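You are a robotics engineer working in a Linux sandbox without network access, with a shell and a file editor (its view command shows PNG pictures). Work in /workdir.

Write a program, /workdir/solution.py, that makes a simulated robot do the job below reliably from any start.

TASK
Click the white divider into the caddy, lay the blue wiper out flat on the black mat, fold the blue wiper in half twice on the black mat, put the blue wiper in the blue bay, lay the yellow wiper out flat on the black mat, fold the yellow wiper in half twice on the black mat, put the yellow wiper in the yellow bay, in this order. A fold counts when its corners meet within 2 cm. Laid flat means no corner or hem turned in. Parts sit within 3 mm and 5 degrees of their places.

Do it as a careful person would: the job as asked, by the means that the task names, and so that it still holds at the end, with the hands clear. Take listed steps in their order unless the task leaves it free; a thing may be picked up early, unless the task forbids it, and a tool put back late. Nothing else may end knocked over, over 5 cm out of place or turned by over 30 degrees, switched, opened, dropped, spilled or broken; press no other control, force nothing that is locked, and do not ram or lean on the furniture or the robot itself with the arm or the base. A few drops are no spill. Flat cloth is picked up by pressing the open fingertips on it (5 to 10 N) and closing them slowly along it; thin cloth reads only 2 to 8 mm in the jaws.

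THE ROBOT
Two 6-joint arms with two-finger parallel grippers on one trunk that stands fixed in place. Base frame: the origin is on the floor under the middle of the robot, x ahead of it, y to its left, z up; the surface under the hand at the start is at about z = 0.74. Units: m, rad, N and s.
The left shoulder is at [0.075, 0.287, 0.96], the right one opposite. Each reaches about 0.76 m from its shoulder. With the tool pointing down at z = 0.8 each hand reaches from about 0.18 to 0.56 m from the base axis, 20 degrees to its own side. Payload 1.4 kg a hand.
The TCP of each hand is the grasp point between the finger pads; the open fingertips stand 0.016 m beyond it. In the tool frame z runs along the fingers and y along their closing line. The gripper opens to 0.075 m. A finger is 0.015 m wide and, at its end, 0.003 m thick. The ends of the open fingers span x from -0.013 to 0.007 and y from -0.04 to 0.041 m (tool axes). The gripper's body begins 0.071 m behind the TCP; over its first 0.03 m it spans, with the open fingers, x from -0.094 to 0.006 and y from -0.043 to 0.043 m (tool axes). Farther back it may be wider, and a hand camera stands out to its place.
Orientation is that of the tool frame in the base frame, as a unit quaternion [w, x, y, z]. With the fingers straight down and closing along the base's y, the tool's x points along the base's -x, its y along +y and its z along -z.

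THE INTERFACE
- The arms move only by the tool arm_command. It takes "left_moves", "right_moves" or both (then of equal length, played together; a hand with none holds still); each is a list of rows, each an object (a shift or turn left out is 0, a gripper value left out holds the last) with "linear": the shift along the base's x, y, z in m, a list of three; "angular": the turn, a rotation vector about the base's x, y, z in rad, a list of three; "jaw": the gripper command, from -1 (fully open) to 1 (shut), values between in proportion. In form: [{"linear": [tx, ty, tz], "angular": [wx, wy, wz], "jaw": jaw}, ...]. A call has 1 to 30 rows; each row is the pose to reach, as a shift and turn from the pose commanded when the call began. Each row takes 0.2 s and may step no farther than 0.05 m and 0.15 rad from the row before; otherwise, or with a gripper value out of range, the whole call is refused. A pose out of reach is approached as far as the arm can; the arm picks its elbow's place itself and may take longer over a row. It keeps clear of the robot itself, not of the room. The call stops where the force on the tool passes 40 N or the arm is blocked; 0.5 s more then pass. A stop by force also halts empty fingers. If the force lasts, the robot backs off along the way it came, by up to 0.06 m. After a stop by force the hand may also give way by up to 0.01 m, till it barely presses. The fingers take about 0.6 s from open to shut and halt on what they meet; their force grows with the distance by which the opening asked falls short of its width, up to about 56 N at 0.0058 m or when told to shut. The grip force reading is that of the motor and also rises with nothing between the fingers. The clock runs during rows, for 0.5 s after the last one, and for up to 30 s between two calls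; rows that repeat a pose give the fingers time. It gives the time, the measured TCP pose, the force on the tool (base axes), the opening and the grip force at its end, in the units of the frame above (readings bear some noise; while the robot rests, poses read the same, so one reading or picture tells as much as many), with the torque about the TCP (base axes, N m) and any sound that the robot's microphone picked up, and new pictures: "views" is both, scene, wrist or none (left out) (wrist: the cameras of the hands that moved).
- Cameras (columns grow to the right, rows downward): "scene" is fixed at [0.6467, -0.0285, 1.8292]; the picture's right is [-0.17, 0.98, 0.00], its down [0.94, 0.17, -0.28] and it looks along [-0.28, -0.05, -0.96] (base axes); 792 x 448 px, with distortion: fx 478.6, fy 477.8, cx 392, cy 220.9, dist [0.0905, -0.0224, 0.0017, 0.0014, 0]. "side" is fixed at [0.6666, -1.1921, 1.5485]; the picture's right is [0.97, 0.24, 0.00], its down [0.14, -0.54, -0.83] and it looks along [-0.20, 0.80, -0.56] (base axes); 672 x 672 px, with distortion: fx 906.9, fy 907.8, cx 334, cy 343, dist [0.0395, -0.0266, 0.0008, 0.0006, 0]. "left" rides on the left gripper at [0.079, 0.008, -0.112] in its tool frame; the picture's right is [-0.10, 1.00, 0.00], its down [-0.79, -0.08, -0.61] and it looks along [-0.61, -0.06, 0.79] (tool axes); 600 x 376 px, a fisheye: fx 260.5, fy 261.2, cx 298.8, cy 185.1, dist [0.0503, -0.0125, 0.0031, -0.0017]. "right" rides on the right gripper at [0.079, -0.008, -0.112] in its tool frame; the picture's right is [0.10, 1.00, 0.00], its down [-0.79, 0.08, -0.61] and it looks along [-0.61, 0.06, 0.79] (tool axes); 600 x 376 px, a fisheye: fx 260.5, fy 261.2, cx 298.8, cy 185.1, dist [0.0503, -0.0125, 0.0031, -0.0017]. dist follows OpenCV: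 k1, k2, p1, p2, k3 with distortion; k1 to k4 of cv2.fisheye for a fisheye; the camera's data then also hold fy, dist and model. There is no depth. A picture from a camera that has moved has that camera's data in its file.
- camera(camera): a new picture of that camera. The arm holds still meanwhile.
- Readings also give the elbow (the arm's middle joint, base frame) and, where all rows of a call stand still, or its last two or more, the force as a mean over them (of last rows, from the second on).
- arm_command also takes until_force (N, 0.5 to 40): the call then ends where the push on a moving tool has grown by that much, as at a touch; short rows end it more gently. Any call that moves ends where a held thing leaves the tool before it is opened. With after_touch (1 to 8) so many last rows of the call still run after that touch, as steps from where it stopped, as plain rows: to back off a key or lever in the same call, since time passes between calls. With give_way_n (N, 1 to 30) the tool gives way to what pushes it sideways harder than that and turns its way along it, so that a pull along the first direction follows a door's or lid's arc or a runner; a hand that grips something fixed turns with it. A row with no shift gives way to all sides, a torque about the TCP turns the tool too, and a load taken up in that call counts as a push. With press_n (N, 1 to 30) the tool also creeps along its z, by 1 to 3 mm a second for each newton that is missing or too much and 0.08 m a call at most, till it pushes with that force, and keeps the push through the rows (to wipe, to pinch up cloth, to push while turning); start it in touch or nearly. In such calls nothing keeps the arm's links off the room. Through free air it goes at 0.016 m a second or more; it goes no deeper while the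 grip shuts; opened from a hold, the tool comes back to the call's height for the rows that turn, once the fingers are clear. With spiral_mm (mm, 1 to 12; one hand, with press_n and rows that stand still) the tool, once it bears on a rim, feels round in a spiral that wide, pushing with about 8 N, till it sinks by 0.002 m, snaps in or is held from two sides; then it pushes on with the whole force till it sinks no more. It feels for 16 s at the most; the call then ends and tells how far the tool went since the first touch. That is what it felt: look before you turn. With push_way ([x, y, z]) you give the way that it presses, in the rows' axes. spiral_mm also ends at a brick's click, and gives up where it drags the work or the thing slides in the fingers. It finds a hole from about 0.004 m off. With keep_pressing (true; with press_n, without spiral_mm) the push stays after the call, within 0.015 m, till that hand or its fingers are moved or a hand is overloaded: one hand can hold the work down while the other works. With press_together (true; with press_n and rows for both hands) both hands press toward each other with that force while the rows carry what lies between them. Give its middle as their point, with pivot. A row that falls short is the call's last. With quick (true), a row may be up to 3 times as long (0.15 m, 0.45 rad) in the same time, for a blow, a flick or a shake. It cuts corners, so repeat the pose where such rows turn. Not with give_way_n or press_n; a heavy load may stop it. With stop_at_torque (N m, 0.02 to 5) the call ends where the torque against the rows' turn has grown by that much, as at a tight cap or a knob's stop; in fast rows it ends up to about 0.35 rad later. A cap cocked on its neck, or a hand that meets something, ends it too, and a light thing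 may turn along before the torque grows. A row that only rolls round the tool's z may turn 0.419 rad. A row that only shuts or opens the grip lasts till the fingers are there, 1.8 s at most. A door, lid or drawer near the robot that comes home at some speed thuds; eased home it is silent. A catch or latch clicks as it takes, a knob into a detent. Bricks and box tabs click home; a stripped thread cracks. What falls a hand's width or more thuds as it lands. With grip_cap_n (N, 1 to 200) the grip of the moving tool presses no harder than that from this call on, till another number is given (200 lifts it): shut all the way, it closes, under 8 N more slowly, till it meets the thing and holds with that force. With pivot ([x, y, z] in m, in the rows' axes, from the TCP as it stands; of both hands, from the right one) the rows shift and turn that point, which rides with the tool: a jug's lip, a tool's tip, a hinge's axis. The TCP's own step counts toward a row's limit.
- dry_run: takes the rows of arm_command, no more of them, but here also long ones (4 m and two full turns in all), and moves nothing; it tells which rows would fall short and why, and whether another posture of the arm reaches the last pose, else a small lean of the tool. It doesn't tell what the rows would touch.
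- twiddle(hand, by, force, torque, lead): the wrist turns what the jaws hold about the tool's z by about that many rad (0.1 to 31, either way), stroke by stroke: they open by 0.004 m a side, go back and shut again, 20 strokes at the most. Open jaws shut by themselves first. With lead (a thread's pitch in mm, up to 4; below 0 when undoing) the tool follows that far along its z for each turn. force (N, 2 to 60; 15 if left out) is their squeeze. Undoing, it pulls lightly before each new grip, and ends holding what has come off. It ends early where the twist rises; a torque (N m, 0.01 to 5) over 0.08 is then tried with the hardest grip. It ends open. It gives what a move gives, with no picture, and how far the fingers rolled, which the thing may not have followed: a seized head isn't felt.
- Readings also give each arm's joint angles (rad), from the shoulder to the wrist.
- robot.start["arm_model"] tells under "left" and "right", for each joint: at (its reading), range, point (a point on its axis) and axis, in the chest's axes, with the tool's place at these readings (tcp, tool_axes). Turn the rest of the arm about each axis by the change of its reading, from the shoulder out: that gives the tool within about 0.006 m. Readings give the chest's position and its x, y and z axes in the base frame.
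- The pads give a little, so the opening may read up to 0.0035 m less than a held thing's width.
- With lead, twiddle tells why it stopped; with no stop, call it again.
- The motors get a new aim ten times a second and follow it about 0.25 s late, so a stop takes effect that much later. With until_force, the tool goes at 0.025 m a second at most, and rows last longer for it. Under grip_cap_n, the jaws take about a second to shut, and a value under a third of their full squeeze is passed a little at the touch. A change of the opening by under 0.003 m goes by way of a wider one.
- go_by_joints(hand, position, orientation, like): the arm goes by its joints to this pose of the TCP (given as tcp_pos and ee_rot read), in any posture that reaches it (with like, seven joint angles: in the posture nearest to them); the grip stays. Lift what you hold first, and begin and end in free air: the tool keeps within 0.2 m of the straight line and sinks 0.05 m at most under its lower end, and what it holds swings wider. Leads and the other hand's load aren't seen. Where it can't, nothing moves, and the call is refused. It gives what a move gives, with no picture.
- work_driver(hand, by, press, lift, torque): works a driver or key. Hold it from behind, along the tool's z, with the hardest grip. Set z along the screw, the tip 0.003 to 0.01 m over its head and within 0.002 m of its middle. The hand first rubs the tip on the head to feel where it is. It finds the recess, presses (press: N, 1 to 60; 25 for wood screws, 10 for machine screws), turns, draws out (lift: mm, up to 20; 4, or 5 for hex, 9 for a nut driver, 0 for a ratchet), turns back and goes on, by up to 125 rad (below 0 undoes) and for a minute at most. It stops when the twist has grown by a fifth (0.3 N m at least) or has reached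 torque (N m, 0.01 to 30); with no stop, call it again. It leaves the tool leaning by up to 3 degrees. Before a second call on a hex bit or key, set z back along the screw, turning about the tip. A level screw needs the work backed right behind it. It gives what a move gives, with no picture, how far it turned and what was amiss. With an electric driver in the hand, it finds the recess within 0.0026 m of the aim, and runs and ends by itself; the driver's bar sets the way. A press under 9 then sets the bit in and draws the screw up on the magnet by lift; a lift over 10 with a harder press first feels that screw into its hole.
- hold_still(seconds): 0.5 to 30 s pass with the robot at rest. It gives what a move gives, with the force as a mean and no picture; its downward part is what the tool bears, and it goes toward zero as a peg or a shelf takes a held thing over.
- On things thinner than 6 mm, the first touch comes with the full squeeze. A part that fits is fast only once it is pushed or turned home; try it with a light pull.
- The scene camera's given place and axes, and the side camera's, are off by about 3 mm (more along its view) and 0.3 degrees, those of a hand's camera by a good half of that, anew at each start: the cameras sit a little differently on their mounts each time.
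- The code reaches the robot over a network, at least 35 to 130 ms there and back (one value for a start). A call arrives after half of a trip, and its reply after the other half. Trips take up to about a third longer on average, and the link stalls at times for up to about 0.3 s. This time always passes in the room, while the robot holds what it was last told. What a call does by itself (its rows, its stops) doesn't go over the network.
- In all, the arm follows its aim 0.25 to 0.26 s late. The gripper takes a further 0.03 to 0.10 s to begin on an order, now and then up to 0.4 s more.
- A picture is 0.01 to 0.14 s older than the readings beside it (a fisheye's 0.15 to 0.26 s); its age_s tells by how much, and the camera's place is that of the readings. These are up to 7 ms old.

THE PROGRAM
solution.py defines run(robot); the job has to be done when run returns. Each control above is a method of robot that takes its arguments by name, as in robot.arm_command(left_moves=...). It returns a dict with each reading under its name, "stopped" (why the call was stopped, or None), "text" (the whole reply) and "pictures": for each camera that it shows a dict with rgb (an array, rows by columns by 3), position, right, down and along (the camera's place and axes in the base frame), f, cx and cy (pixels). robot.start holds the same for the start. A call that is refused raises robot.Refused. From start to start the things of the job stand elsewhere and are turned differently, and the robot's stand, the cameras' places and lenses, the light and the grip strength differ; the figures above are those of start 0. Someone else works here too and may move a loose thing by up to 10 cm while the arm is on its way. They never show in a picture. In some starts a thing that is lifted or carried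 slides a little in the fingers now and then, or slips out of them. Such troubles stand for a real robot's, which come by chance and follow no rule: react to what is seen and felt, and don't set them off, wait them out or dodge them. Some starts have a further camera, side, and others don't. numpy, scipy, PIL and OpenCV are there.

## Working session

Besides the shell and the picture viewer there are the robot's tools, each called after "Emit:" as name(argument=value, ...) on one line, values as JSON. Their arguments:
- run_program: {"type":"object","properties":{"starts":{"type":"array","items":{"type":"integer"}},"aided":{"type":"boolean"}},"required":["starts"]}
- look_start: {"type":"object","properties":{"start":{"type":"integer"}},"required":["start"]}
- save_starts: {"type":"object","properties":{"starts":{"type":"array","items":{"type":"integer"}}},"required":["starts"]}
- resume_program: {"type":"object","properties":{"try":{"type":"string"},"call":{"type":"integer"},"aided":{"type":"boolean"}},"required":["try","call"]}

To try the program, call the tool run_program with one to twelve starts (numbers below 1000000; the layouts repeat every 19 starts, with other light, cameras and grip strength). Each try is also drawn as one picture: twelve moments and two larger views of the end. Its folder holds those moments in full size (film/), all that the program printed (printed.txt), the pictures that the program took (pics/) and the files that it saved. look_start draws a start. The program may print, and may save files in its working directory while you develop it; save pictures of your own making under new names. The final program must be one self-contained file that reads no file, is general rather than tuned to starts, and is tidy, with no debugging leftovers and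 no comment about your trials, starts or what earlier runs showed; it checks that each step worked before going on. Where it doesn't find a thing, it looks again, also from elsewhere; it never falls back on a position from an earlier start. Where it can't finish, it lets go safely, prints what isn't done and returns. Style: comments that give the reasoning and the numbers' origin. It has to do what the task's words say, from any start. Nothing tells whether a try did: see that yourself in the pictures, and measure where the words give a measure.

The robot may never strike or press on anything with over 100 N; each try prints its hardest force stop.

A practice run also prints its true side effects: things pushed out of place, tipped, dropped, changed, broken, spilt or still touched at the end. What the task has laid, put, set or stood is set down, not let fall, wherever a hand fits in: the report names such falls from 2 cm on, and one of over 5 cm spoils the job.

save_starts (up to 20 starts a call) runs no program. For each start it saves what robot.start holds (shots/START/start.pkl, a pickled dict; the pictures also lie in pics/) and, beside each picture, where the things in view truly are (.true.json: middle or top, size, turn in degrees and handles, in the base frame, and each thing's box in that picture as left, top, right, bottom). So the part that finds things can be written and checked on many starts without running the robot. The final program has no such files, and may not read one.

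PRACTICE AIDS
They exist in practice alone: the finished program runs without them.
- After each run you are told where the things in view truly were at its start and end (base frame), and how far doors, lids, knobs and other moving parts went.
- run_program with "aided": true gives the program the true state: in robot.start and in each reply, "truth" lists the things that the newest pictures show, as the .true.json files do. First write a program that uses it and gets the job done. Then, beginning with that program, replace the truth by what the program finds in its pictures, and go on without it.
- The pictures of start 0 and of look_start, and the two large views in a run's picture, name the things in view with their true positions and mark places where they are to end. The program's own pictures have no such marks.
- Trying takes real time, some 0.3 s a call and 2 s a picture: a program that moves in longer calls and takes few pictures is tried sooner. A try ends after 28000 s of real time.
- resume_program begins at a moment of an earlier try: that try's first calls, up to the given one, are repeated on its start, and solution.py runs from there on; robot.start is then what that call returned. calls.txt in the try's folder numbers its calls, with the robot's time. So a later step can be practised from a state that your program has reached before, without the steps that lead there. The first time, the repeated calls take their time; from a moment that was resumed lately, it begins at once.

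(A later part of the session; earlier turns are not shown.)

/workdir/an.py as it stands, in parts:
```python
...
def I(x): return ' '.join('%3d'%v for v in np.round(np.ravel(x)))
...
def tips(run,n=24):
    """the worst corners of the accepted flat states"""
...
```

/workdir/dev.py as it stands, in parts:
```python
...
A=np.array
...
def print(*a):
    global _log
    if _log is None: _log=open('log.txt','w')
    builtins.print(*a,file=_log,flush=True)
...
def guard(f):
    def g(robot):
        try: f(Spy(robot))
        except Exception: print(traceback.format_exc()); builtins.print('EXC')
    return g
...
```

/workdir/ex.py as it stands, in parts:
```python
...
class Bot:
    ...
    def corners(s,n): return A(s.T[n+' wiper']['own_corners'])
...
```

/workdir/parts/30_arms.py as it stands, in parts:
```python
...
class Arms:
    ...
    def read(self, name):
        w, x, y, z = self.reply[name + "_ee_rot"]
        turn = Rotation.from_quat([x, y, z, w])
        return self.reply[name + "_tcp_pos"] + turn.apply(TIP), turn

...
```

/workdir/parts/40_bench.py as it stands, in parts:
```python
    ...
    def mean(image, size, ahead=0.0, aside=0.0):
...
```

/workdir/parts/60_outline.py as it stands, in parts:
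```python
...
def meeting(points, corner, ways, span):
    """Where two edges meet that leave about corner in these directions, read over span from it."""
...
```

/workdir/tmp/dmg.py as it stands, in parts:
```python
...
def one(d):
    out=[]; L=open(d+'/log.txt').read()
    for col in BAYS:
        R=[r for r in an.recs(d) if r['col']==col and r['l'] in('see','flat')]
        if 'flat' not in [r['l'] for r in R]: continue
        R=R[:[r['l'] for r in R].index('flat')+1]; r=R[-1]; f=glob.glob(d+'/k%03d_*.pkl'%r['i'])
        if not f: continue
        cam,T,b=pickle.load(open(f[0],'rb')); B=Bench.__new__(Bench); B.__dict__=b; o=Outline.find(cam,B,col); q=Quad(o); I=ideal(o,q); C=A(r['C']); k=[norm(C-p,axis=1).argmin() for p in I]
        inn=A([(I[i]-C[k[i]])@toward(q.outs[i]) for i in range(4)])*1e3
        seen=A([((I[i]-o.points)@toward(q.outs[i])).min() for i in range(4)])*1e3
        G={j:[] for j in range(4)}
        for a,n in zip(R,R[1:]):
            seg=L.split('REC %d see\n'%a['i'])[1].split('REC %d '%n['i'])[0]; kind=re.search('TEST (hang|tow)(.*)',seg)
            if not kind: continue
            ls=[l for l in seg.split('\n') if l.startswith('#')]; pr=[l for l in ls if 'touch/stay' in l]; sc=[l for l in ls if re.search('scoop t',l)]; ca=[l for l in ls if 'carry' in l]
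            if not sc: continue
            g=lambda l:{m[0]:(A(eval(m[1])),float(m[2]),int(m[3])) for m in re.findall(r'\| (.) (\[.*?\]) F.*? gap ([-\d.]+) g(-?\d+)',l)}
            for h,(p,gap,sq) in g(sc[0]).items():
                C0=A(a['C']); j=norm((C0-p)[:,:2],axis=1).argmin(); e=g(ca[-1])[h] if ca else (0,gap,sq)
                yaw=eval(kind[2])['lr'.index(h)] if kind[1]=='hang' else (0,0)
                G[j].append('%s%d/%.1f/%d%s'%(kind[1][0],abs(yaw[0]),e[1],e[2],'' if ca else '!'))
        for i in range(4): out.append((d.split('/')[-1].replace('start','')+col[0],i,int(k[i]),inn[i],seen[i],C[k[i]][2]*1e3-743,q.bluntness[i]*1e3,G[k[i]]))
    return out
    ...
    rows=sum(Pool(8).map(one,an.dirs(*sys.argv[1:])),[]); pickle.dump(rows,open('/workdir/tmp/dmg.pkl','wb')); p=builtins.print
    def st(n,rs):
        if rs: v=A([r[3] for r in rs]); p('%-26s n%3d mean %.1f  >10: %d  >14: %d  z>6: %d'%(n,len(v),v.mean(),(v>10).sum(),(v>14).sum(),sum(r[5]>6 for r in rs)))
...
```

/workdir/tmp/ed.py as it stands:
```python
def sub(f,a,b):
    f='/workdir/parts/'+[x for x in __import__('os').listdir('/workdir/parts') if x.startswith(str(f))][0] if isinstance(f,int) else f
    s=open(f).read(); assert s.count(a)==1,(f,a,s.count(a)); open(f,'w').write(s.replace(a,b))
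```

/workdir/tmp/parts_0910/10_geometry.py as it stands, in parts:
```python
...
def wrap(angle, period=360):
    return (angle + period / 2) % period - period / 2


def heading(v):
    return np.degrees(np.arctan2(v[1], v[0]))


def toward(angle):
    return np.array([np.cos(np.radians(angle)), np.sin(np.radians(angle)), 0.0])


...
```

View /workdir/tmp/a.png

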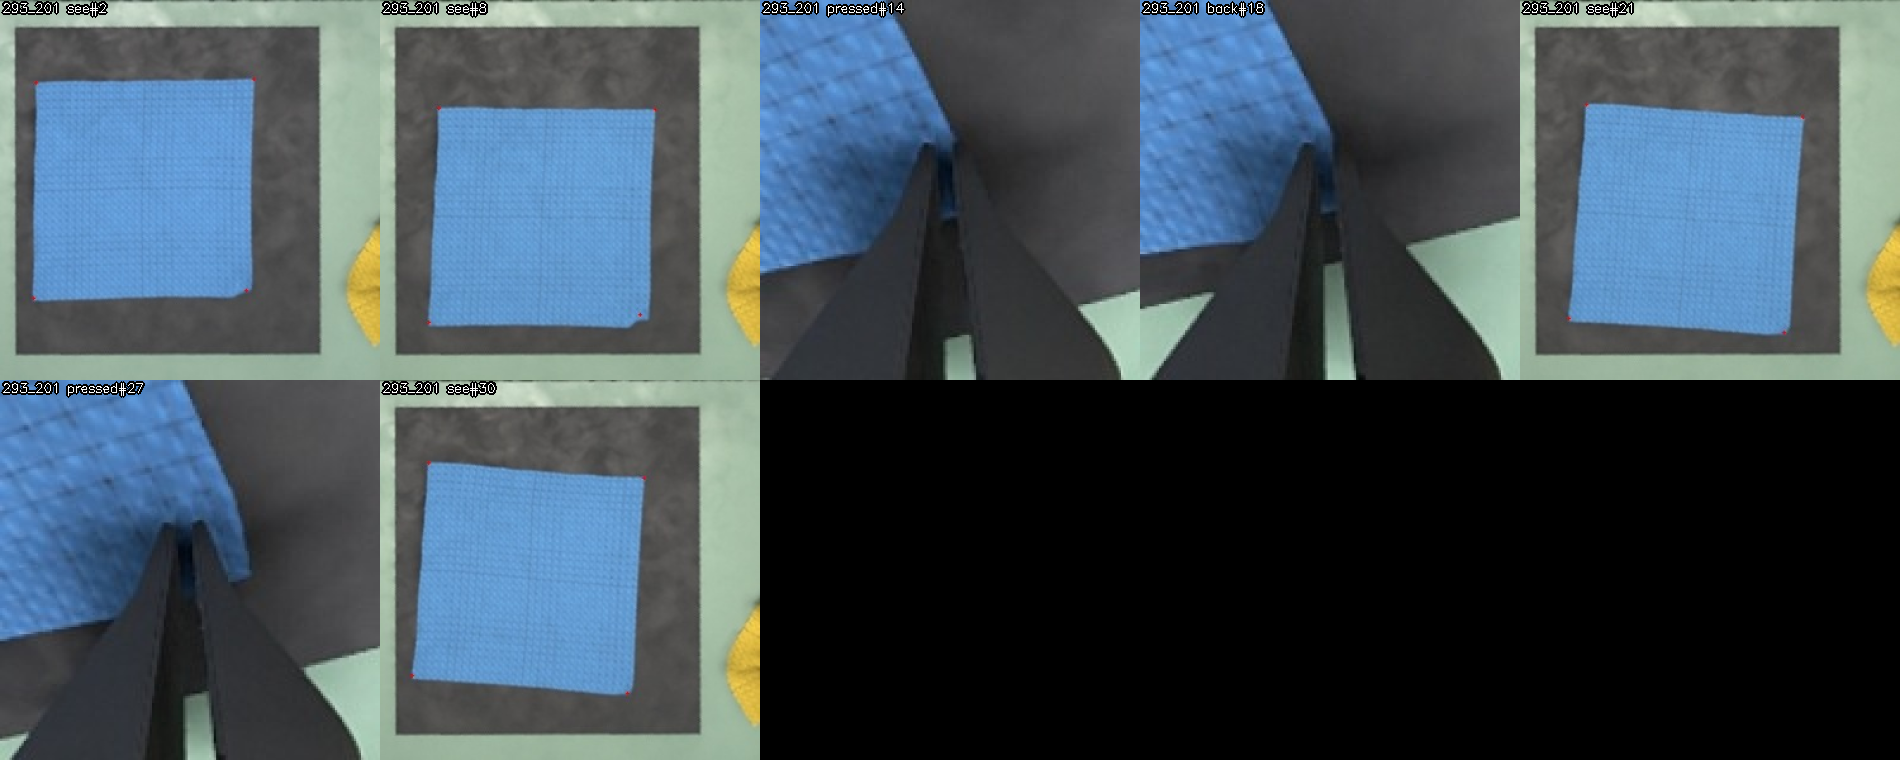

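```bash
cd /workdir; python3 - <<'E'
s=open('tmp/dmg.py').read()
s=s.replace("        G={j:[] for j in range(4)}\n","""        G={j:[] for j in range(4)}; X=[]
        for i in range(4):
            dep=(I[i]-o.points)@toward(q.outs[i]); sd=(o.points-I[i])@toward(q.outs[i]+90); m=(dep<0.06)
            X.append([1e3*dep[m&(abs(sd)<w)].mean() if (m&(abs(sd)<w)).any() else 50 for w in(0.003,0.006,0.012)])
""").replace("G[k[i]]))","G[k[i]],X[i]))")
s=s[:s.index("    def st(n")]+"""    a=A([(r[3],r[4],*r[8]) for r in rows])
    for j in range(1,5):
        f=np.polyfit(a[:,j],a[:,0],1); p(j,f,np.std(np.polyval(f,a[:,j])-a[:,0]),'true>11:',np.sort(a[a[:,0]>11,j]).round()[:8],'true<6',np.sort(a[a[:,0]<6,j]).round()[-12:],'6-8',np.percentile(a[abs(a[:,0]-7)<1,j],[10,50,90]).round())
"""
open('tmp/dmg2.py','w').write(s)
E
OMP_NUM_THREADS=1 python3 tmp/dmg2.py 273 278 279 289
```

```text
1 [ 1.142  -2.4597] 2.021321588270173 true>11: [ 7. 10. 10. 11. 12. 12. 12. 12.] true<6 [7. 7. 8. 8. 8. 8. 8. 8. 8. 8. 9. 9.] 6-8 [ 6.  8. 10.]
2 [ 1.1066 -2.9033] 2.0817330693650344 true>11: [ 8. 10. 12. 12. 12. 12. 12. 12.] true<6 [ 8.  8.  8.  8.  9.  9.  9.  9.  9.  9. 10. 12.] 6-8 [ 7.  9. 11.]
3 [ 1.1307 -3.7724] 2.1457539495960445 true>11: [ 8. 10. 12. 12. 12. 12. 13. 13.] true<6 [ 9.  9.  9.  9.  9.  9. 10. 10. 10. 10. 10. 11.] 6-8 [ 7. 10. 11.]
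4 [ 1.2187 -6.8615] 2.3900592419834092 true>11: [ 8. 11. 12. 13. 13. 13. 14. 14.] true<6 [11. 11. 11. 11. 11. 11. 11. 11. 11. 12. 12. 13.] 6-8 [ 9. 12. 13.]
```

```bash
cd /workdir/tmp; cat > e294.py <<'E'
from ed import sub
sub(60,'''        square = [meeting(points, corner, corners[[i - 1, i - 3]] - corner, (0.06, 0.2))
                  for i, corner in enumerate(corners)]
        self.tucks = (square * outs).sum(1) - reach.max(0)
        self.tips = [points[far > far.max() - 0.003].mean(0) for far in reach.T]
''','''        self.unbent = [meeting(points, corner, corners[[i - 1, i - 3]] - corner, (0.06, 0.2))
                       for i, corner in enumerate(corners)]
        self.tucks = (self.unbent * outs).sum(1) - reach.max(0)
''')
sub(75,'''        left_over = np.clip((self.place - quad.middle) @ inward, -0.01, 0.03)
        lines = {ironing: quad.tips[i] + np.outer((0.016, 0.062, 0.004 + left_over), inward),
''','''        spot = quad.unbent[i] + max(quad.tucks[i], 0.013) * inward  # the pads just cover the tip
        left_over = np.clip((self.place - quad.middle) @ inward - 0.01, -0.02, 0.03)
        lines = {ironing: spot + np.outer((0, 0.044, left_over), inward),
''')
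sub(75,"TUCK = 0.009  # the lens's blur alone takes up to 7 mm off a flat corner's tip","TUCK = 0.008  # the lens's blur alone takes up to 6 mm off a flat corner's tip")
sub(75,'''            costs = (np.abs(wrap(heading(corner.tip - other.tip) + turns - 90, 180))
                     + 500 * norm(ends - self.place, axis=1) + 2 * np.maximum(np.abs(askew) - 60, 0))''','''            # In degrees by which the hem ends askew; 2 mm off the place count as one.
            costs = (np.abs(wrap(heading(corner.tip - other.tip) + turns - 90, 180))
                     + 500 * norm(ends - self.place, axis=1) + 2 * np.maximum(abs(askew) - 60, 0))''')
E
python3 e294.py; cd ..; cat > inst.py <<'E'
"""Self-contained solution.py with the logging layer inlined."""
import glob,sys,re
s=''.join(open(f).read() for f in sorted(glob.glob('/workdir/parts/*.py')))
d=''.join(l for l in open('/workdir/dev.py') if not l.startswith('for _f in'))
open('/workdir/solution.py','w').write(s+'\n'+d+'\nP["cap"]=%s\nrun=guard(whole)\n'%sys.argv[1])
E
python3 inst.py 1320; python3 -c "import solution; print(solution.run)"
```

```text
<function guard.<locals>.g at 0x7fd58d43a980>
```

Emit:
run_program(starts=[240,241,242,243,244,245,246,247,248,249,250,251])

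```text
start 240: the program ran to its end; ended at 806 s after 254 calls; force stops 0; side effects: none; picture: runs/294_start240/film.png
truly, at the start (base frame, m): white divider middle [0.416, -0.331, 0.771], turned -1.0 degrees; blue wiper middle [0.315, 0.232, 0.76], its own corners [[0.25, 0.313, 0.741], [0.281, 0.217, 0.741], [0.328, 0.131, 0.741], [0.38, 0.312, 0.743]], 30% lying open; black mat top [0.47, -0.09, 0.743], turned -90.0 degrees; blue bay top [0.356, -0.46, 0.744], turned -90.0 degrees; yellow wiper middle [0.609, 0.187, 0.757], its own corners [[0.594, 0.265, 0.741], [0.663, 0.197, 0.741], [0.684, 0.088, 0.747], [0.467, 0.2, 0.741]], 38% lying open; yellow bay top [0.544, -0.46, 0.744], turned -90.0 degrees; wiper caddy middle [0.45, -0.46, 0.758], turned -90.0 degrees
truly, at the end (base frame, m): white divider middle [0.45, -0.46, 0.775], turned -90.0 degrees; blue wiper middle [0.362, -0.47, 0.747], its own corners [[0.424, -0.397, 0.756], [0.421, -0.395, 0.754], [0.424, -0.396, 0.751], [0.422, -0.402, 0.749]], 27% lying open; black mat top [0.47, -0.09, 0.743], turned -90.0 degrees; blue bay top [0.356, -0.46, 0.744], turned -90.0 degrees; yellow wiper middle [0.555, -0.472, 0.748], its own corners [[0.626, -0.411, 0.759], [0.625, -0.413, 0.745], [0.629, -0.409, 0.745], [0.619, -0.409, 0.758]], 27% lying open; yellow bay top [0.544, -0.46, 0.744], turned -90.0 degrees; wiper caddy middle [0.45, -0.46, 0.758], turned -90.0 degrees; folded blue t-shirt middle [0.452, 0.801, 0.769], turned -89.0 degrees; folded blue t-shirt middle [0.46, 0.792, 0.749], turned -91.0 degrees

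start 241: the program ran to its end; ended at 571 s after 184 calls; force stops 0; side effects: none; picture: runs/294_start241/film.png
truly, at the start (base frame, m): white divider middle [0.445, -0.379, 0.771], turned -2.0 degrees; blue wiper middle [0.338, 0.187, 0.762], its own corners [[0.276, 0.274, 0.741], [0.312, 0.191, 0.741], [0.335, 0.076, 0.744], [0.413, 0.261, 0.743]], 30% lying open; black mat top [0.47, -0.14, 0.743], turned -90.0 degrees; blue bay top [0.356, -0.51, 0.744], turned -90.0 degrees; yellow wiper middle [0.592, 0.119, 0.759], its own corners [[0.548, 0.188, 0.741], [0.638, 0.135, 0.741], [0.677, 0.041, 0.744], [0.482, 0.132, 0.741]], 33% lying open; yellow bay top [0.544, -0.51, 0.744], turned -90.0 degrees; wiper caddy middle [0.45, -0.51, 0.758], turned -90.0 degrees
truly, at the end (base frame, m): white divider middle [0.45, -0.51, 0.775], turned -90.0 degrees; blue wiper middle [0.359, -0.513, 0.747], its own corners [[0.423, -0.442, 0.756], [0.419, -0.441, 0.755], [0.417, -0.439, 0.746], [0.418, -0.44, 0.745]], 26% lying open; black mat top [0.47, -0.14, 0.743], turned -90.0 degrees; blue bay top [0.356, -0.51, 0.744], turned -90.0 degrees; yellow wiper middle [0.556, -0.52, 0.748], its own corners [[0.626, -0.453, 0.749], [0.624, -0.455, 0.75], [0.628, -0.458, 0.751], [0.627, -0.456, 0.747]], 25% lying open; yellow bay top [0.544, -0.51, 0.744], turned -90.0 degrees; wiper caddy middle [0.45, -0.51, 0.758], turned -90.0 degrees; folded blue t-shirt middle [0.452, 0.751, 0.769], turned -89.0 degrees; folded blue t-shirt middle [0.46, 0.742, 0.749], turned -91.0 degrees

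start 242: the program ran to its end; ended at 681 s after 221 calls; force stops 0; side effects: none; picture: runs/294_start242/film.png
truly, at the start (base frame, m): white divider middle [0.412, -0.226, 0.771], turned 3.0 degrees; blue wiper middle [0.345, 0.321, 0.76], its own corners [[0.291, 0.409, 0.741], [0.311, 0.308, 0.741], [0.344, 0.225, 0.741], [0.411, 0.392, 0.743]], 31% lying open; black mat top [0.47, 0.01, 0.743], turned -90.0 degrees; blue bay top [0.356, -0.36, 0.744], turned -90.0 degrees; yellow wiper middle [0.646, 0.305, 0.756], its own corners [[0.602, 0.373, 0.741], [0.701, 0.328, 0.741], [0.721, 0.206, 0.741], [0.52, 0.295, 0.741]], 36% lying open; yellow bay top [0.544, -0.36, 0.744], turned -90.0 degrees; wiper caddy middle [0.45, -0.36, 0.758], turned -90.0 degrees
truly, at the end (base frame, m): white divider middle [0.45, -0.36, 0.775], turned -90.0 degrees; blue wiper middle [0.358, -0.364, 0.748], its own corners [[0.422, -0.292, 0.752], [0.419, -0.291, 0.751], [0.417, -0.287, 0.749], [0.417, -0.291, 0.746]], 26% lying open; black mat top [0.47, 0.01, 0.743], turned -90.0 degrees; blue bay top [0.356, -0.36, 0.744], turned -90.0 degrees; yellow wiper middle [0.555, -0.366, 0.748], its own corners [[0.626, -0.304, 0.757], [0.623, -0.304, 0.745], [0.626, -0.3, 0.747], [0.622, -0.301, 0.756]], 26% lying open; yellow bay top [0.544, -0.36, 0.744], turned -90.0 degrees; wiper caddy middle [0.45, -0.36, 0.758], turned -90.0 degrees

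start 243: the program ran to its end; ended at 1223 s after 396 calls; force stops 0; side effects: none; picture: runs/294_start243/film.png
truly, at the start (base frame, m): white divider middle [0.467, -0.18, 0.771], turned 1.0 degrees; blue wiper middle [0.324, 0.369, 0.762], its own corners [[0.258, 0.447, 0.741], [0.296, 0.369, 0.741], [0.311, 0.278, 0.741], [0.401, 0.44, 0.743]], 28% lying open; black mat top [0.47, 0.06, 0.743], turned -90.0 degrees; blue bay top [0.356, -0.31, 0.744], turned -90.0 degrees; yellow wiper middle [0.583, 0.338, 0.759], its own corners [[0.56, 0.401, 0.741], [0.643, 0.337, 0.741], [0.662, 0.262, 0.744], [0.449, 0.335, 0.741]], 33% lying open; yellow bay top [0.544, -0.31, 0.744], turned -90.0 degrees; wiper caddy middle [0.45, -0.31, 0.758], turned -90.0 degrees
truly, at the end (base frame, m): white divider middle [0.45, -0.31, 0.775], turned -90.0 degrees; blue wiper middle [0.355, -0.315, 0.748], its own corners [[0.412, -0.24, 0.749], [0.415, -0.245, 0.748], [0.419, -0.249, 0.762], [0.413, -0.242, 0.747]], 26% lying open; black mat top [0.47, 0.06, 0.743], turned -90.0 degrees; blue bay top [0.356, -0.31, 0.744], turned -90.0 degrees; yellow wiper middle [0.413, 0.027, 0.744], its own corners [[0.27, -0.114, 0.75], [0.278, 0.17, 0.744], [0.557, 0.164, 0.748], [0.552, -0.113, 0.744]], 99% lying open; yellow bay top [0.544, -0.31, 0.744], turned -90.0 degrees; wiper caddy middle [0.45, -0.31, 0.758], turned -90.0 degrees
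EXC

start 244: the program ran to its end; ended at 689 s after 226 calls; force stops 0; side effects: none; picture: runs/294_start244/film.png
truly, at the start (base frame, m): white divider middle [0.431, -0.219, 0.771], turned 173.0 degrees; blue wiper middle [0.395, 0.321, 0.76], its own corners [[0.341, 0.409, 0.741], [0.361, 0.308, 0.741], [0.394, 0.225, 0.741], [0.461, 0.392, 0.743]], 31% lying open; black mat top [0.52, 0.01, 0.743], turned -90.0 degrees; blue bay top [0.406, -0.36, 0.744], turned -90.0 degrees; yellow wiper middle [0.65, 0.353, 0.756], its own corners [[0.616, 0.405, 0.741], [0.701, 0.343, 0.741], [0.724, 0.242, 0.741], [0.527, 0.358, 0.741]], 36% lying open; yellow bay top [0.594, -0.36, 0.744], turned -90.0 degrees; wiper caddy middle [0.5, -0.36, 0.758], turned -90.0 degrees
truly, at the end (base frame, m): white divider middle [0.5, -0.36, 0.775], turned 90.0 degrees; blue wiper middle [0.408, -0.368, 0.748], its own corners [[0.472, -0.298, 0.761], [0.468, -0.299, 0.758], [0.467, -0.293, 0.749], [0.465, -0.296, 0.747]], 26% lying open; black mat top [0.52, 0.01, 0.743], turned -90.0 degrees; blue bay top [0.406, -0.36, 0.744], turned -90.0 degrees; yellow wiper middle [0.608, -0.368, 0.748], its own corners [[0.68, -0.308, 0.746], [0.677, -0.308, 0.748], [0.683, -0.311, 0.761], [0.679, -0.311, 0.745]], 26% lying open; yellow bay top [0.594, -0.36, 0.744], turned -90.0 degrees

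start 245: the program ran to its end; ended at 1295 s after 413 calls; force stops 0; side effects: none; picture: runs/294_start245/film.png
truly, at the start (base frame, m): white divider middle [0.452, -0.275, 0.771], turned -2.0 degrees; blue wiper middle [0.337, 0.274, 0.761], its own corners [[0.282, 0.363, 0.744], [0.301, 0.276, 0.741], [0.338, 0.164, 0.741], [0.394, 0.344, 0.741]], 28% lying open; black mat top [0.47, -0.04, 0.743], turned -90.0 degrees; blue bay top [0.356, -0.41, 0.744], turned -90.0 degrees; yellow wiper middle [0.576, 0.238, 0.759], its own corners [[0.556, 0.306, 0.741], [0.645, 0.237, 0.741], [0.648, 0.158, 0.747], [0.471, 0.238, 0.743]], 32% lying open; yellow bay top [0.544, -0.41, 0.744], turned -90.0 degrees; wiper caddy middle [0.45, -0.41, 0.758], turned -90.0 degrees
truly, at the end (base frame, m): white divider middle [0.45, -0.41, 0.775], turned -90.0 degrees; blue wiper middle [0.362, -0.418, 0.748], its own corners [[0.428, -0.349, 0.755], [0.425, -0.346, 0.754], [0.421, -0.342, 0.747], [0.422, -0.347, 0.745]], 26% lying open; black mat top [0.47, -0.04, 0.743], turned -90.0 degrees; blue bay top [0.356, -0.41, 0.744], turned -90.0 degrees; yellow wiper middle [0.454, -0.032, 0.745], its own corners [[0.591, 0.114, 0.751], [0.592, -0.164, 0.744], [0.315, -0.18, 0.744], [0.337, 0.082, 0.751]], 98% lying open; yellow bay top [0.544, -0.41, 0.744], turned -90.0 degrees; wiper caddy middle [0.45, -0.41, 0.758], turned -90.0 degrees
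EXC

start 246: the program ran to its end; ended at 1142 s after 356 calls; force stops 0; side effects: none; picture: runs/294_start246/film.png
truly, at the start (base frame, m): white divider middle [0.493, -0.229, 0.771], turned 6.0 degrees; blue wiper middle [0.366, 0.348, 0.76], its own corners [[0.303, 0.423, 0.741], [0.339, 0.343, 0.741], [0.39, 0.238, 0.741], [0.406, 0.426, 0.742]], 29% lying open; black mat top [0.52, 0.01, 0.743], turned -90.0 degrees; blue bay top [0.406, -0.36, 0.744], turned -90.0 degrees; yellow wiper middle [0.626, 0.246, 0.76], its own corners [[0.622, 0.319, 0.741], [0.69, 0.246, 0.743], [0.684, 0.135, 0.746], [0.54, 0.278, 0.741]], 32% lying open; yellow bay top [0.594, -0.36, 0.744], turned -90.0 degrees; wiper caddy middle [0.5, -0.36, 0.758], turned -90.0 degrees
truly, at the end (base frame, m): white divider middle [0.5, -0.36, 0.775], turned -90.0 degrees; blue wiper middle [0.595, -0.03, 0.747], its own corners [[0.488, -0.188, 0.744], [0.691, -0.123, 0.746], [0.711, 0.118, 0.759], [0.444, 0.089, 0.744]], 86% lying open; black mat top [0.52, 0.01, 0.743], turned -90.0 degrees; blue bay top [0.406, -0.36, 0.744], turned -90.0 degrees; yellow wiper middle [0.335, 0.08, 0.749], its own corners [[0.237, 0.133, 0.688], [0.271, 0.073, 0.743], [0.36, -0.021, 0.745], [0.405, 0.039, 0.767]], 29% lying open; yellow bay top [0.594, -0.36, 0.744], turned -90.0 degrees

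start 247: the program ran to its end; ended at 628 s after 201 calls; force stops 0; side effects: none; picture: runs/294_start247/film.png
truly, at the start (base frame, m): white divider middle [0.473, -0.329, 0.771], turned -3.0 degrees; blue wiper middle [0.311, 0.233, 0.759], its own corners [[0.251, 0.325, 0.741], [0.273, 0.221, 0.741], [0.31, 0.146, 0.741], [0.39, 0.306, 0.743]], 31% lying open; black mat top [0.47, -0.09, 0.743], turned -90.0 degrees; blue bay top [0.356, -0.46, 0.744], turned -90.0 degrees; yellow wiper middle [0.608, 0.206, 0.757], its own corners [[0.574, 0.253, 0.741], [0.655, 0.202, 0.741], [0.692, 0.13, 0.741], [0.486, 0.208, 0.741]], 33% lying open; yellow bay top [0.544, -0.46, 0.744], turned -90.0 degrees; wiper caddy middle [0.45, -0.46, 0.758], turned -90.0 degrees
truly, at the end (base frame, m): white divider middle [0.45, -0.46, 0.775], turned -90.0 degrees; blue wiper middle [0.365, -0.465, 0.748], its own corners [[0.432, -0.402, 0.761], [0.432, -0.397, 0.752], [0.431, -0.394, 0.75], [0.432, -0.398, 0.749]], 26% lying open; black mat top [0.47, -0.09, 0.743], turned -90.0 degrees; blue bay top [0.356, -0.46, 0.744], turned -90.0 degrees; yellow wiper middle [0.557, -0.468, 0.748], its own corners [[0.627, -0.408, 0.76], [0.628, -0.404, 0.745], [0.629, -0.402, 0.746], [0.623, -0.405, 0.759]], 26% lying open; yellow bay top [0.544, -0.46, 0.744], turned -90.0 degrees; wiper caddy middle [0.45, -0.46, 0.758], turned -90.0 degrees; folded blue t-shirt middle [0.452, 0.801, 0.769], turned -89.0 degrees; folded blue t-shirt middle [0.46, 0.792, 0.749], turned -91.0 degrees

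start 248: the program ran to its end; ended at 529 s after 169 calls; force stops 0; side effects: none; picture: runs/294_start248/film.png
truly, at the start (base frame, m): white divider middle [0.438, -0.227, 0.771], turned 1.0 degrees; blue wiper middle [0.395, 0.321, 0.76], its own corners [[0.341, 0.409, 0.741], [0.361, 0.308, 0.741], [0.394, 0.225, 0.741], [0.461, 0.392, 0.743]], 31% lying open; black mat top [0.52, 0.01, 0.743], turned -90.0 degrees; blue bay top [0.406, -0.36, 0.744], turned -90.0 degrees; yellow wiper middle [0.654, 0.312, 0.756], its own corners [[0.636, 0.361, 0.741], [0.703, 0.306, 0.741], [0.707, 0.198, 0.75], [0.52, 0.35, 0.741]], 36% lying open; yellow bay top [0.594, -0.36, 0.744], turned -90.0 degrees
truly, at the end (base frame, m): white divider middle [0.5, -0.36, 0.775], turned -90.0 degrees; blue wiper middle [0.402, -0.359, 0.748], its own corners [[0.455, -0.281, 0.756], [0.445, -0.276, 0.758], [0.45, -0.281, 0.748], [0.453, -0.282, 0.745]], 26% lying open; black mat top [0.52, 0.01, 0.743], turned -90.0 degrees; blue bay top [0.406, -0.36, 0.744], turned -90.0 degrees; yellow wiper middle [0.61, -0.37, 0.749], its own corners [[0.684, -0.311, 0.749], [0.682, -0.308, 0.75], [0.683, -0.311, 0.755], [0.683, -0.317, 0.747]], 26% lying open; yellow bay top [0.594, -0.36, 0.744], turned -90.0 degrees

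start 249: the program ran to its end; ended at 681 s after 225 calls; force stops 0; side effects: none; picture: runs/294_start249/film.png
truly, at the start (base frame, m): white divider middle [0.424, -0.333, 0.771], turned 2.0 degrees; blue wiper middle [0.321, 0.248, 0.762], its own corners [[0.276, 0.338, 0.741], [0.282, 0.236, 0.741], [0.331, 0.142, 0.741], [0.39, 0.315, 0.743]], 30% lying open; black mat top [0.47, -0.09, 0.743], turned -90.0 degrees; blue bay top [0.356, -0.46, 0.744], turned -90.0 degrees; yellow wiper middle [0.576, 0.195, 0.758], its own corners [[0.566, 0.26, 0.741], [0.625, 0.181, 0.741], [0.621, 0.081, 0.744], [0.458, 0.233, 0.741]], 33% lying open; yellow bay top [0.544, -0.46, 0.744], turned -90.0 degrees; wiper caddy middle [0.45, -0.46, 0.758], turned -90.0 degrees
truly, at the end (base frame, m): white divider middle [0.45, -0.46, 0.775], turned -90.0 degrees; blue wiper middle [0.361, -0.468, 0.748], its own corners [[0.424, -0.397, 0.76], [0.421, -0.395, 0.759], [0.424, -0.398, 0.755], [0.42, -0.403, 0.751]], 26% lying open; black mat top [0.47, -0.09, 0.743], turned -90.0 degrees; blue bay top [0.356, -0.46, 0.744], turned -90.0 degrees; yellow wiper middle [0.549, -0.452, 0.749], its own corners [[0.592, -0.372, 0.75], [0.612, -0.394, 0.756], [0.613, -0.385, 0.756], [0.623, -0.394, 0.745]], 27% lying open; yellow bay top [0.544, -0.46, 0.744], turned -90.0 degrees; wiper caddy middle [0.45, -0.46, 0.758], turned -90.0 degrees; folded blue t-shirt middle [0.452, 0.801, 0.769], turned -89.0 degrees

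start 250: the program ran to its end; ended at 556 s after 175 calls; force stops 0; side effects: none; picture: runs/294_start250/film.png
truly, at the start (base frame, m): white divider middle [0.37, -0.37, 0.771], turned 0.0 degrees; blue wiper middle [0.247, 0.204, 0.76], its own corners [[0.194, 0.272, 0.741], [0.202, 0.175, 0.741], [0.285, 0.087, 0.741], [0.32, 0.271, 0.743]], 30% lying open; black mat top [0.42, -0.14, 0.743], turned -90.0 degrees; blue bay top [0.306, -0.51, 0.744], turned -90.0 degrees; yellow wiper middle [0.544, 0.17, 0.757], its own corners [[0.505, 0.233, 0.741], [0.6, 0.185, 0.741], [0.614, 0.068, 0.748], [0.411, 0.177, 0.741]], 36% lying open; yellow bay top [0.494, -0.51, 0.744], turned -90.0 degrees; wiper caddy middle [0.4, -0.51, 0.758], turned -90.0 degrees
truly, at the end (base frame, m): white divider middle [0.4, -0.51, 0.775], turned -90.0 degrees; blue wiper middle [0.314, -0.524, 0.748], its own corners [[0.38, -0.455, 0.758], [0.375, -0.452, 0.758], [0.376, -0.45, 0.753], [0.375, -0.454, 0.75]], 26% lying open; black mat top [0.42, -0.14, 0.743], turned -90.0 degrees; blue bay top [0.306, -0.51, 0.744], turned -90.0 degrees; yellow wiper middle [0.506, -0.518, 0.748], its own corners [[0.572, -0.45, 0.751], [0.57, -0.449, 0.753], [0.572, -0.451, 0.754], [0.571, -0.456, 0.748]], 26% lying open; yellow bay top [0.494, -0.51, 0.744], turned -90.0 degrees; wiper caddy middle [0.4, -0.51, 0.758], turned -90.0 degrees; folded blue t-shirt middle [0.402, 0.751, 0.769], turned -89.0 degrees; folded blue t-shirt middle [0.41, 0.742, 0.749], turned -91.0 degrees

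start 251: the program ran to its end; ended at 709 s after 234 calls; force stops 0; side effects: none; picture: runs/294_start251/film.png
truly, at the start (base frame, m): white divider middle [0.428, -0.382, 0.771], turned -3.0 degrees; blue wiper middle [0.319, 0.212, 0.76], its own corners [[0.259, 0.302, 0.741], [0.279, 0.21, 0.741], [0.308, 0.121, 0.741], [0.396, 0.278, 0.743]], 29% lying open; black mat top [0.47, -0.14, 0.743], turned -90.0 degrees; blue bay top [0.356, -0.51, 0.744], turned -90.0 degrees; yellow wiper middle [0.588, 0.162, 0.758], its own corners [[0.612, 0.222, 0.743], [0.636, 0.136, 0.741], [0.6, 0.046, 0.745], [0.488, 0.24, 0.741]], 32% lying open; yellow bay top [0.544, -0.51, 0.744], turned -90.0 degrees; wiper caddy middle [0.45, -0.51, 0.758], turned -90.0 degrees
truly, at the end (base frame, m): white divider middle [0.45, -0.51, 0.775], turned -90.0 degrees; blue wiper middle [0.357, -0.515, 0.748], its own corners [[0.421, -0.448, 0.761], [0.421, -0.451, 0.758], [0.419, -0.44, 0.749], [0.423, -0.45, 0.75]], 26% lying open; black mat top [0.47, -0.14, 0.743], turned -90.0 degrees; blue bay top [0.356, -0.51, 0.744], turned -90.0 degrees; yellow wiper middle [0.558, -0.52, 0.748], its own corners [[0.629, -0.457, 0.746], [0.631, -0.459, 0.748], [0.631, -0.459, 0.75], [0.631, -0.463, 0.745]], 26% lying open; yellow bay top [0.544, -0.51, 0.744], turned -90.0 degrees; wiper caddy middle [0.45, -0.51, 0.758], turned -90.0 degrees; folded blue t-shirt middle [0.452, 0.751, 0.769], turned -89.0 degrees; folded blue t-shirt middle [0.46, 0.742, 0.749], turned -91.0 degrees
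```

```bash
cd /workdir; python3 an.py notes+flats 294; grep -h 'TEST caddy' runs/294*/log.txt | cut -c12- | tr '\n' ' '
```

```text
09:36:33
240 done 5 sees [9, 12] 
241 done 5 sees [6, 6] Laying blue : it is not in fingers
242 done 5 sees [7, 12] 
243 done 3 sees [29, 10] Folding blue : its corners do not meet x2
244 done 5 sees [6, 12] 
245 done 3 sees [5, 38] Folding yellow : its corners do not meet
246 done 1 sees [40, 0] Laying blue : it is not in fingers x5; Laying blue : it has been moved; Giving up: it does not lie flat.
247 done 5 sees [6, 8] 
248 done 5 sees [7, 4] 
249 done 5 sees [7, 10] Divider: it has slid in fingers
250 done 5 sees [6, 4] 
251 done 5 sees [10, 8] Laying blue : it is not in fingers x3; Laying yellow : a hand could not go on; Laying yellow : it is not in fingers
240: (29)H(k7 t11 w6 s-8)30(k-1 t8 w3 s-5)S(k7 t10 w5 s7)30(k3 t12 w4 s6)21(k3 t8 w3 s6)I2(k4 t9 w4 s11)I3(k5 t6 w3 s9)30(k1 t6 w5 s7) // (36)T(64)H(73)H(69)H(k21 t14 w9 s5)30(k5 t12 w4 s-4)S(k7 t15 w5 s2)30(k7 t12 w6 s3)I3(k11 t12 w6 s2)I3(k10 t13 w6 s2)I3(k13 t11 w5 s1)30(k5 t10 w5 s-3) // 
241: (29)H!(28)H(k14 t10 w7 s-7)30(k4 t9 w2 s-10)S(k6 t8 w4 s7)30(k7 t8 w3 s4) // (31)T(57)H(k9 t9 w6 s-7)21(k5 t5 w3 s-3)S(k6 t9 w3 s9)30(k3 t6 w3 s3) // 
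242: (30)T(41)H(k20 t11 w13 s-10)30(k4 t7 w3 s-9)S(k9 t8 w5 s10)30(k4 t6 w3 s10)21(k4 t6 w3 s7) // (34)T(k6 t9 w3 s2)30(k18 t13 w3 s5)21(k6 t11 w3 s0)30(k3 t12 w3 s-1)21(k4 t11 w3 s-1)S(k4 t12 w3 s0)30(k5 t11 w3 s2)21(k7 t12 w3 s1)I1(k6 t9 w3 s-2)I3(k8 t9 w3 s-3)30(k3 t9 w3 s-1) // 
243: (27)T(39)H(k9 t16 w6 s-7)30(k1 t15 w3 s-3)S(k0 t7 w5 s3)30(k1 t7 w3 s5) // (33)H(k15 t17 w7 s11)30(k9 t17 w10 s9)I1(k3 t18 w7 s-2)I1(k6 t11 w9 s0)I1(k4 t9 w4 s-4) // (45)H(47)H(38)S(39)H(72)H(73)H(k16 t12 w9 s-6)21(k7 t10 w4 s-2)I3(k7 t11 w6 s-3)30(k5 t10 w6 s-4)I3(k6 t11 w6 s-3)30(k7 t11 w8 s-5)I3(k6 t11 w5 s-3)30(k4 t10 w6 s-4)20(k11 t9 w8 s5) // (31)T(52)S(50)H(k71 t25 w43 s29)H(k77 t13 w32 s31)H(k14 t12 w9 s2)30(k8 t10 w7 s4)I3(k9 t9 w8 s2)30(k7 t10 w6 s2)I3(k9 t10 w7 s2)30
244: (31)T(42)H(k8 t8 w3 s-16)30(k2 t10 w3 s-11)S(k2 t5 w3 s4)30(k0 t5 w3 s8) // (35)T(52)H(k8 t19 w8 s-5)21(k3 t20 w4 s-2)S(k7 t19 w5 s8)30(k4 t19 w5 s3)21(k5 t19 w3 s4)I1(k11 t20 w4 s-13)I1(k12 t20 w6 s-15)I1(k10 t21 w5 s-15)I1(k11 t21 w6 s-13)20(k3 t19 w4 s1) // 
245: (27)H(k10 t11 w4 s-10)30(k9 t9 w6 s-10)S(k5 t3 w4 s6)30(k5 t3 w4 s6) // (31)T(65)H(79)H(k12 t18 w8 s-3)30(k11 t19 w9 s-6)S(k11 t20 w10 s5)30(k12 t19 w9 s8)I1(k9 t18 w7 s-9)I1(k9 t20 w5 s-12)H(k13 t22 w6 s-10)H(k18 t24 w9 s5)30(k15 t24 w10 s7)I1(k14 t27 w10 s-10)30(k18 t24 w9 s-6)21(k16 t27 w11 s-1)I1(k14 t27 w9 s-10)I1(k20 t23 w14 s-7)I1(k20 t21 w14 s-7)20(k16 t20 w13 s6) // (33)H(42)H(42)H(60)H(58)H(k25 t19 w15 s12)21(k19 t20 w12 s12)30(k23 t20 w14 s11)21(k17 t20 w11 s10)I3(k19 t19 w11 s9)I3(k19 t21 w12 s8)30(k32 t23 w22 s16)H(k17 t20 w11 s10)30(k22 t18 w15 s12)21(k15 t19 w9 s11)30(k22 t18 w14 s14)21(k14 t18 w9 s12)30(k21 t17 w13 s13)21
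246: (28)T!(29)T!(27)T!(27)T(40)H(76)H(84)H!(84)H(k42 t18 w11 s-3)21(k11 t34 w24 s-6)H!(k41 t39 w23 s1)H(k18 t37 w17 s-10)T(k34 t36 w18 s-20)H(k33 t38 w25 s-5)S(k53 t42 w24 s11)H(k37 t23 w12 s25)H(k37 t33 w28 s24)H(k34 t28 w23 s14)21(k35 t27 w23 s10)H(k64 t32 w34 s22)S(81)T(k38 t37 w29 s-22)H(k36 t34 w20 s-31)H(k36 t13 w27 s0)H(k31 t25 w22 s-14)21(k11 t24 w14 s-11)30(k13 t27 w11 s-16)21(k16 t25 w19 s-16)S(k27 t27 w16 s14)30(k23 t23 w17 s8)H(k27 t26 w12 s6)21(k34 t23 w19 s4)H(80)S(76)H(k37 t36 w35 s3)H!(84)H(k45 t28 w28 s-28)H(k41 t29 w18 s-14)30(k34 t28 w15 s-30)S(k47 t36 w23 s39)21
247: (30)T(33)S(32)H(k34 t17 w8 s-1)21(k8 t14 w6 s8)I3(k5 t6 w5 s0) // (31)T(62)H(78)H(k10 t9 w6 s4)30(k1 t9 w3 s-4)S(k0 t9 w6 s-2)30(k-2 t9 w3 s1)I1(k-2 t6 w3 s-2) // 
248: (30)T(42)H(k18 t12 w11 s0)30(k6 t11 w4 s-5)S(k10 t9 w5 s3)30(k7 t9 w4 s4)21(k2 t7 w3 s3) // (35)T(57)H(k9 t7 w7 s10)21(k3 t7 w3 s5) // 
249: (30)H(k12 t13 w5 s-17)30(k5 t10 w5 s-11)S(k4 t10 w6 s10)30(k0 t11 w4 s10)I3(k2 t8 w3 s7)21(k3 t8 w3 s9) // (32)T(68)H(k19 t11 w12 s2)21(k11 t13 w9 s4)30(k4 t10 w8 s4)21(k6 t13 w8 s4)I1(k8 t10 w8 s-7)I1(k8 t8 w7 s-10)30(k5 t8 w5 s-8)20(k7 t7 w5 s4) // 
250: (30)T(32)H(k15 t15 w11 s-3)21(k8 t17 w6 s0)S(k14 t6 w8 s11)30(k2 t6 w5 s1) // (34)T(61)H(k11 t10 w4 s7)21(k6 t7 w4 s5) // 
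251: (28)T(44)H!(45)H!(45)H!(45)T(46)H(k11 t7 w6 s-9)30(k4 t6 w3 s-8)S(k5 t7 w5 s8)30(k3 t6 w4 s7) // (30)T!(29)T!(27)T(56)H(k70 t19 w13 s7)21(k25 t19 w14 s20)30(k6 t6 w4 s9)21(k2 t4 w2 s6) // 
76 72 76 81 77 75 73 76 75 73 72 67 75 62 75 74 76 79 69 78 
```

```bash
cd /workdir; ls; ls parts* ; wc -l parts/*; cat build.py; cat inst.py
```

```text
__pycache__
an.py
build.py
dev.py
ex.py
exp1.py
exp2.py
hs.py
inst.py
lg
lib0.py
mock.py
parts
pics
res
runs
shots
show.py
sn.py
solution.py
start0
t1.py
t2.py
t3.py
t4.py
t5.py
t6.py
t7.py
t8.py
t9.py
t_col.py
t_err.py
t_loc.py
tab.py
tmp
vis.py
00_head.py
10_geometry.py
20_landmarks.py
30_arms.py
40_bench.py
50_divider.py
60_outline.py
70_handling.py
75_flat.py
80_fold.py
85_stow.py
     7 parts/00_head.py
   132 parts/10_geometry.py
   100 parts/20_landmarks.py
   348 parts/30_arms.py
   188 parts/40_bench.py
   208 parts/50_divider.py
   150 parts/60_outline.py
   224 parts/70_handling.py
   284 parts/75_flat.py
   106 parts/80_fold.py
   202 parts/85_stow.py
  1949 total
"""Concatenate the parts into a self-contained solution.py."""
import glob,re,sys
s=''.join(open(f).read() for f in sorted(glob.glob('/workdir/parts/*.py')))
s=''.join(l for l in s.splitlines(True) if not re.match(r'\s*(print\("TEST|DEBUG\()',l))
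s=re.sub(r'\n{4,}','\n\n\n',s).rstrip()+'\n'
open('/workdir/solution.py','w').write(s); compile(s,'s','exec'); print(len(s.splitlines()),'lines; long:',sum(len(l)>100 for l in s.splitlines()))
"""Self-contained solution.py with the logging layer inlined."""
import glob,sys,re
s=''.join(open(f).read() for f in sorted(glob.glob('/workdir/parts/*.py')))
d=''.join(l for l in open('/workdir/dev.py') if not l.startswith('for _f in'))
open('/workdir/solution.py','w').write(s+'\n'+d+'\nP["cap"]=%s\nrun=guard(whole)\n'%sys.argv[1])
```

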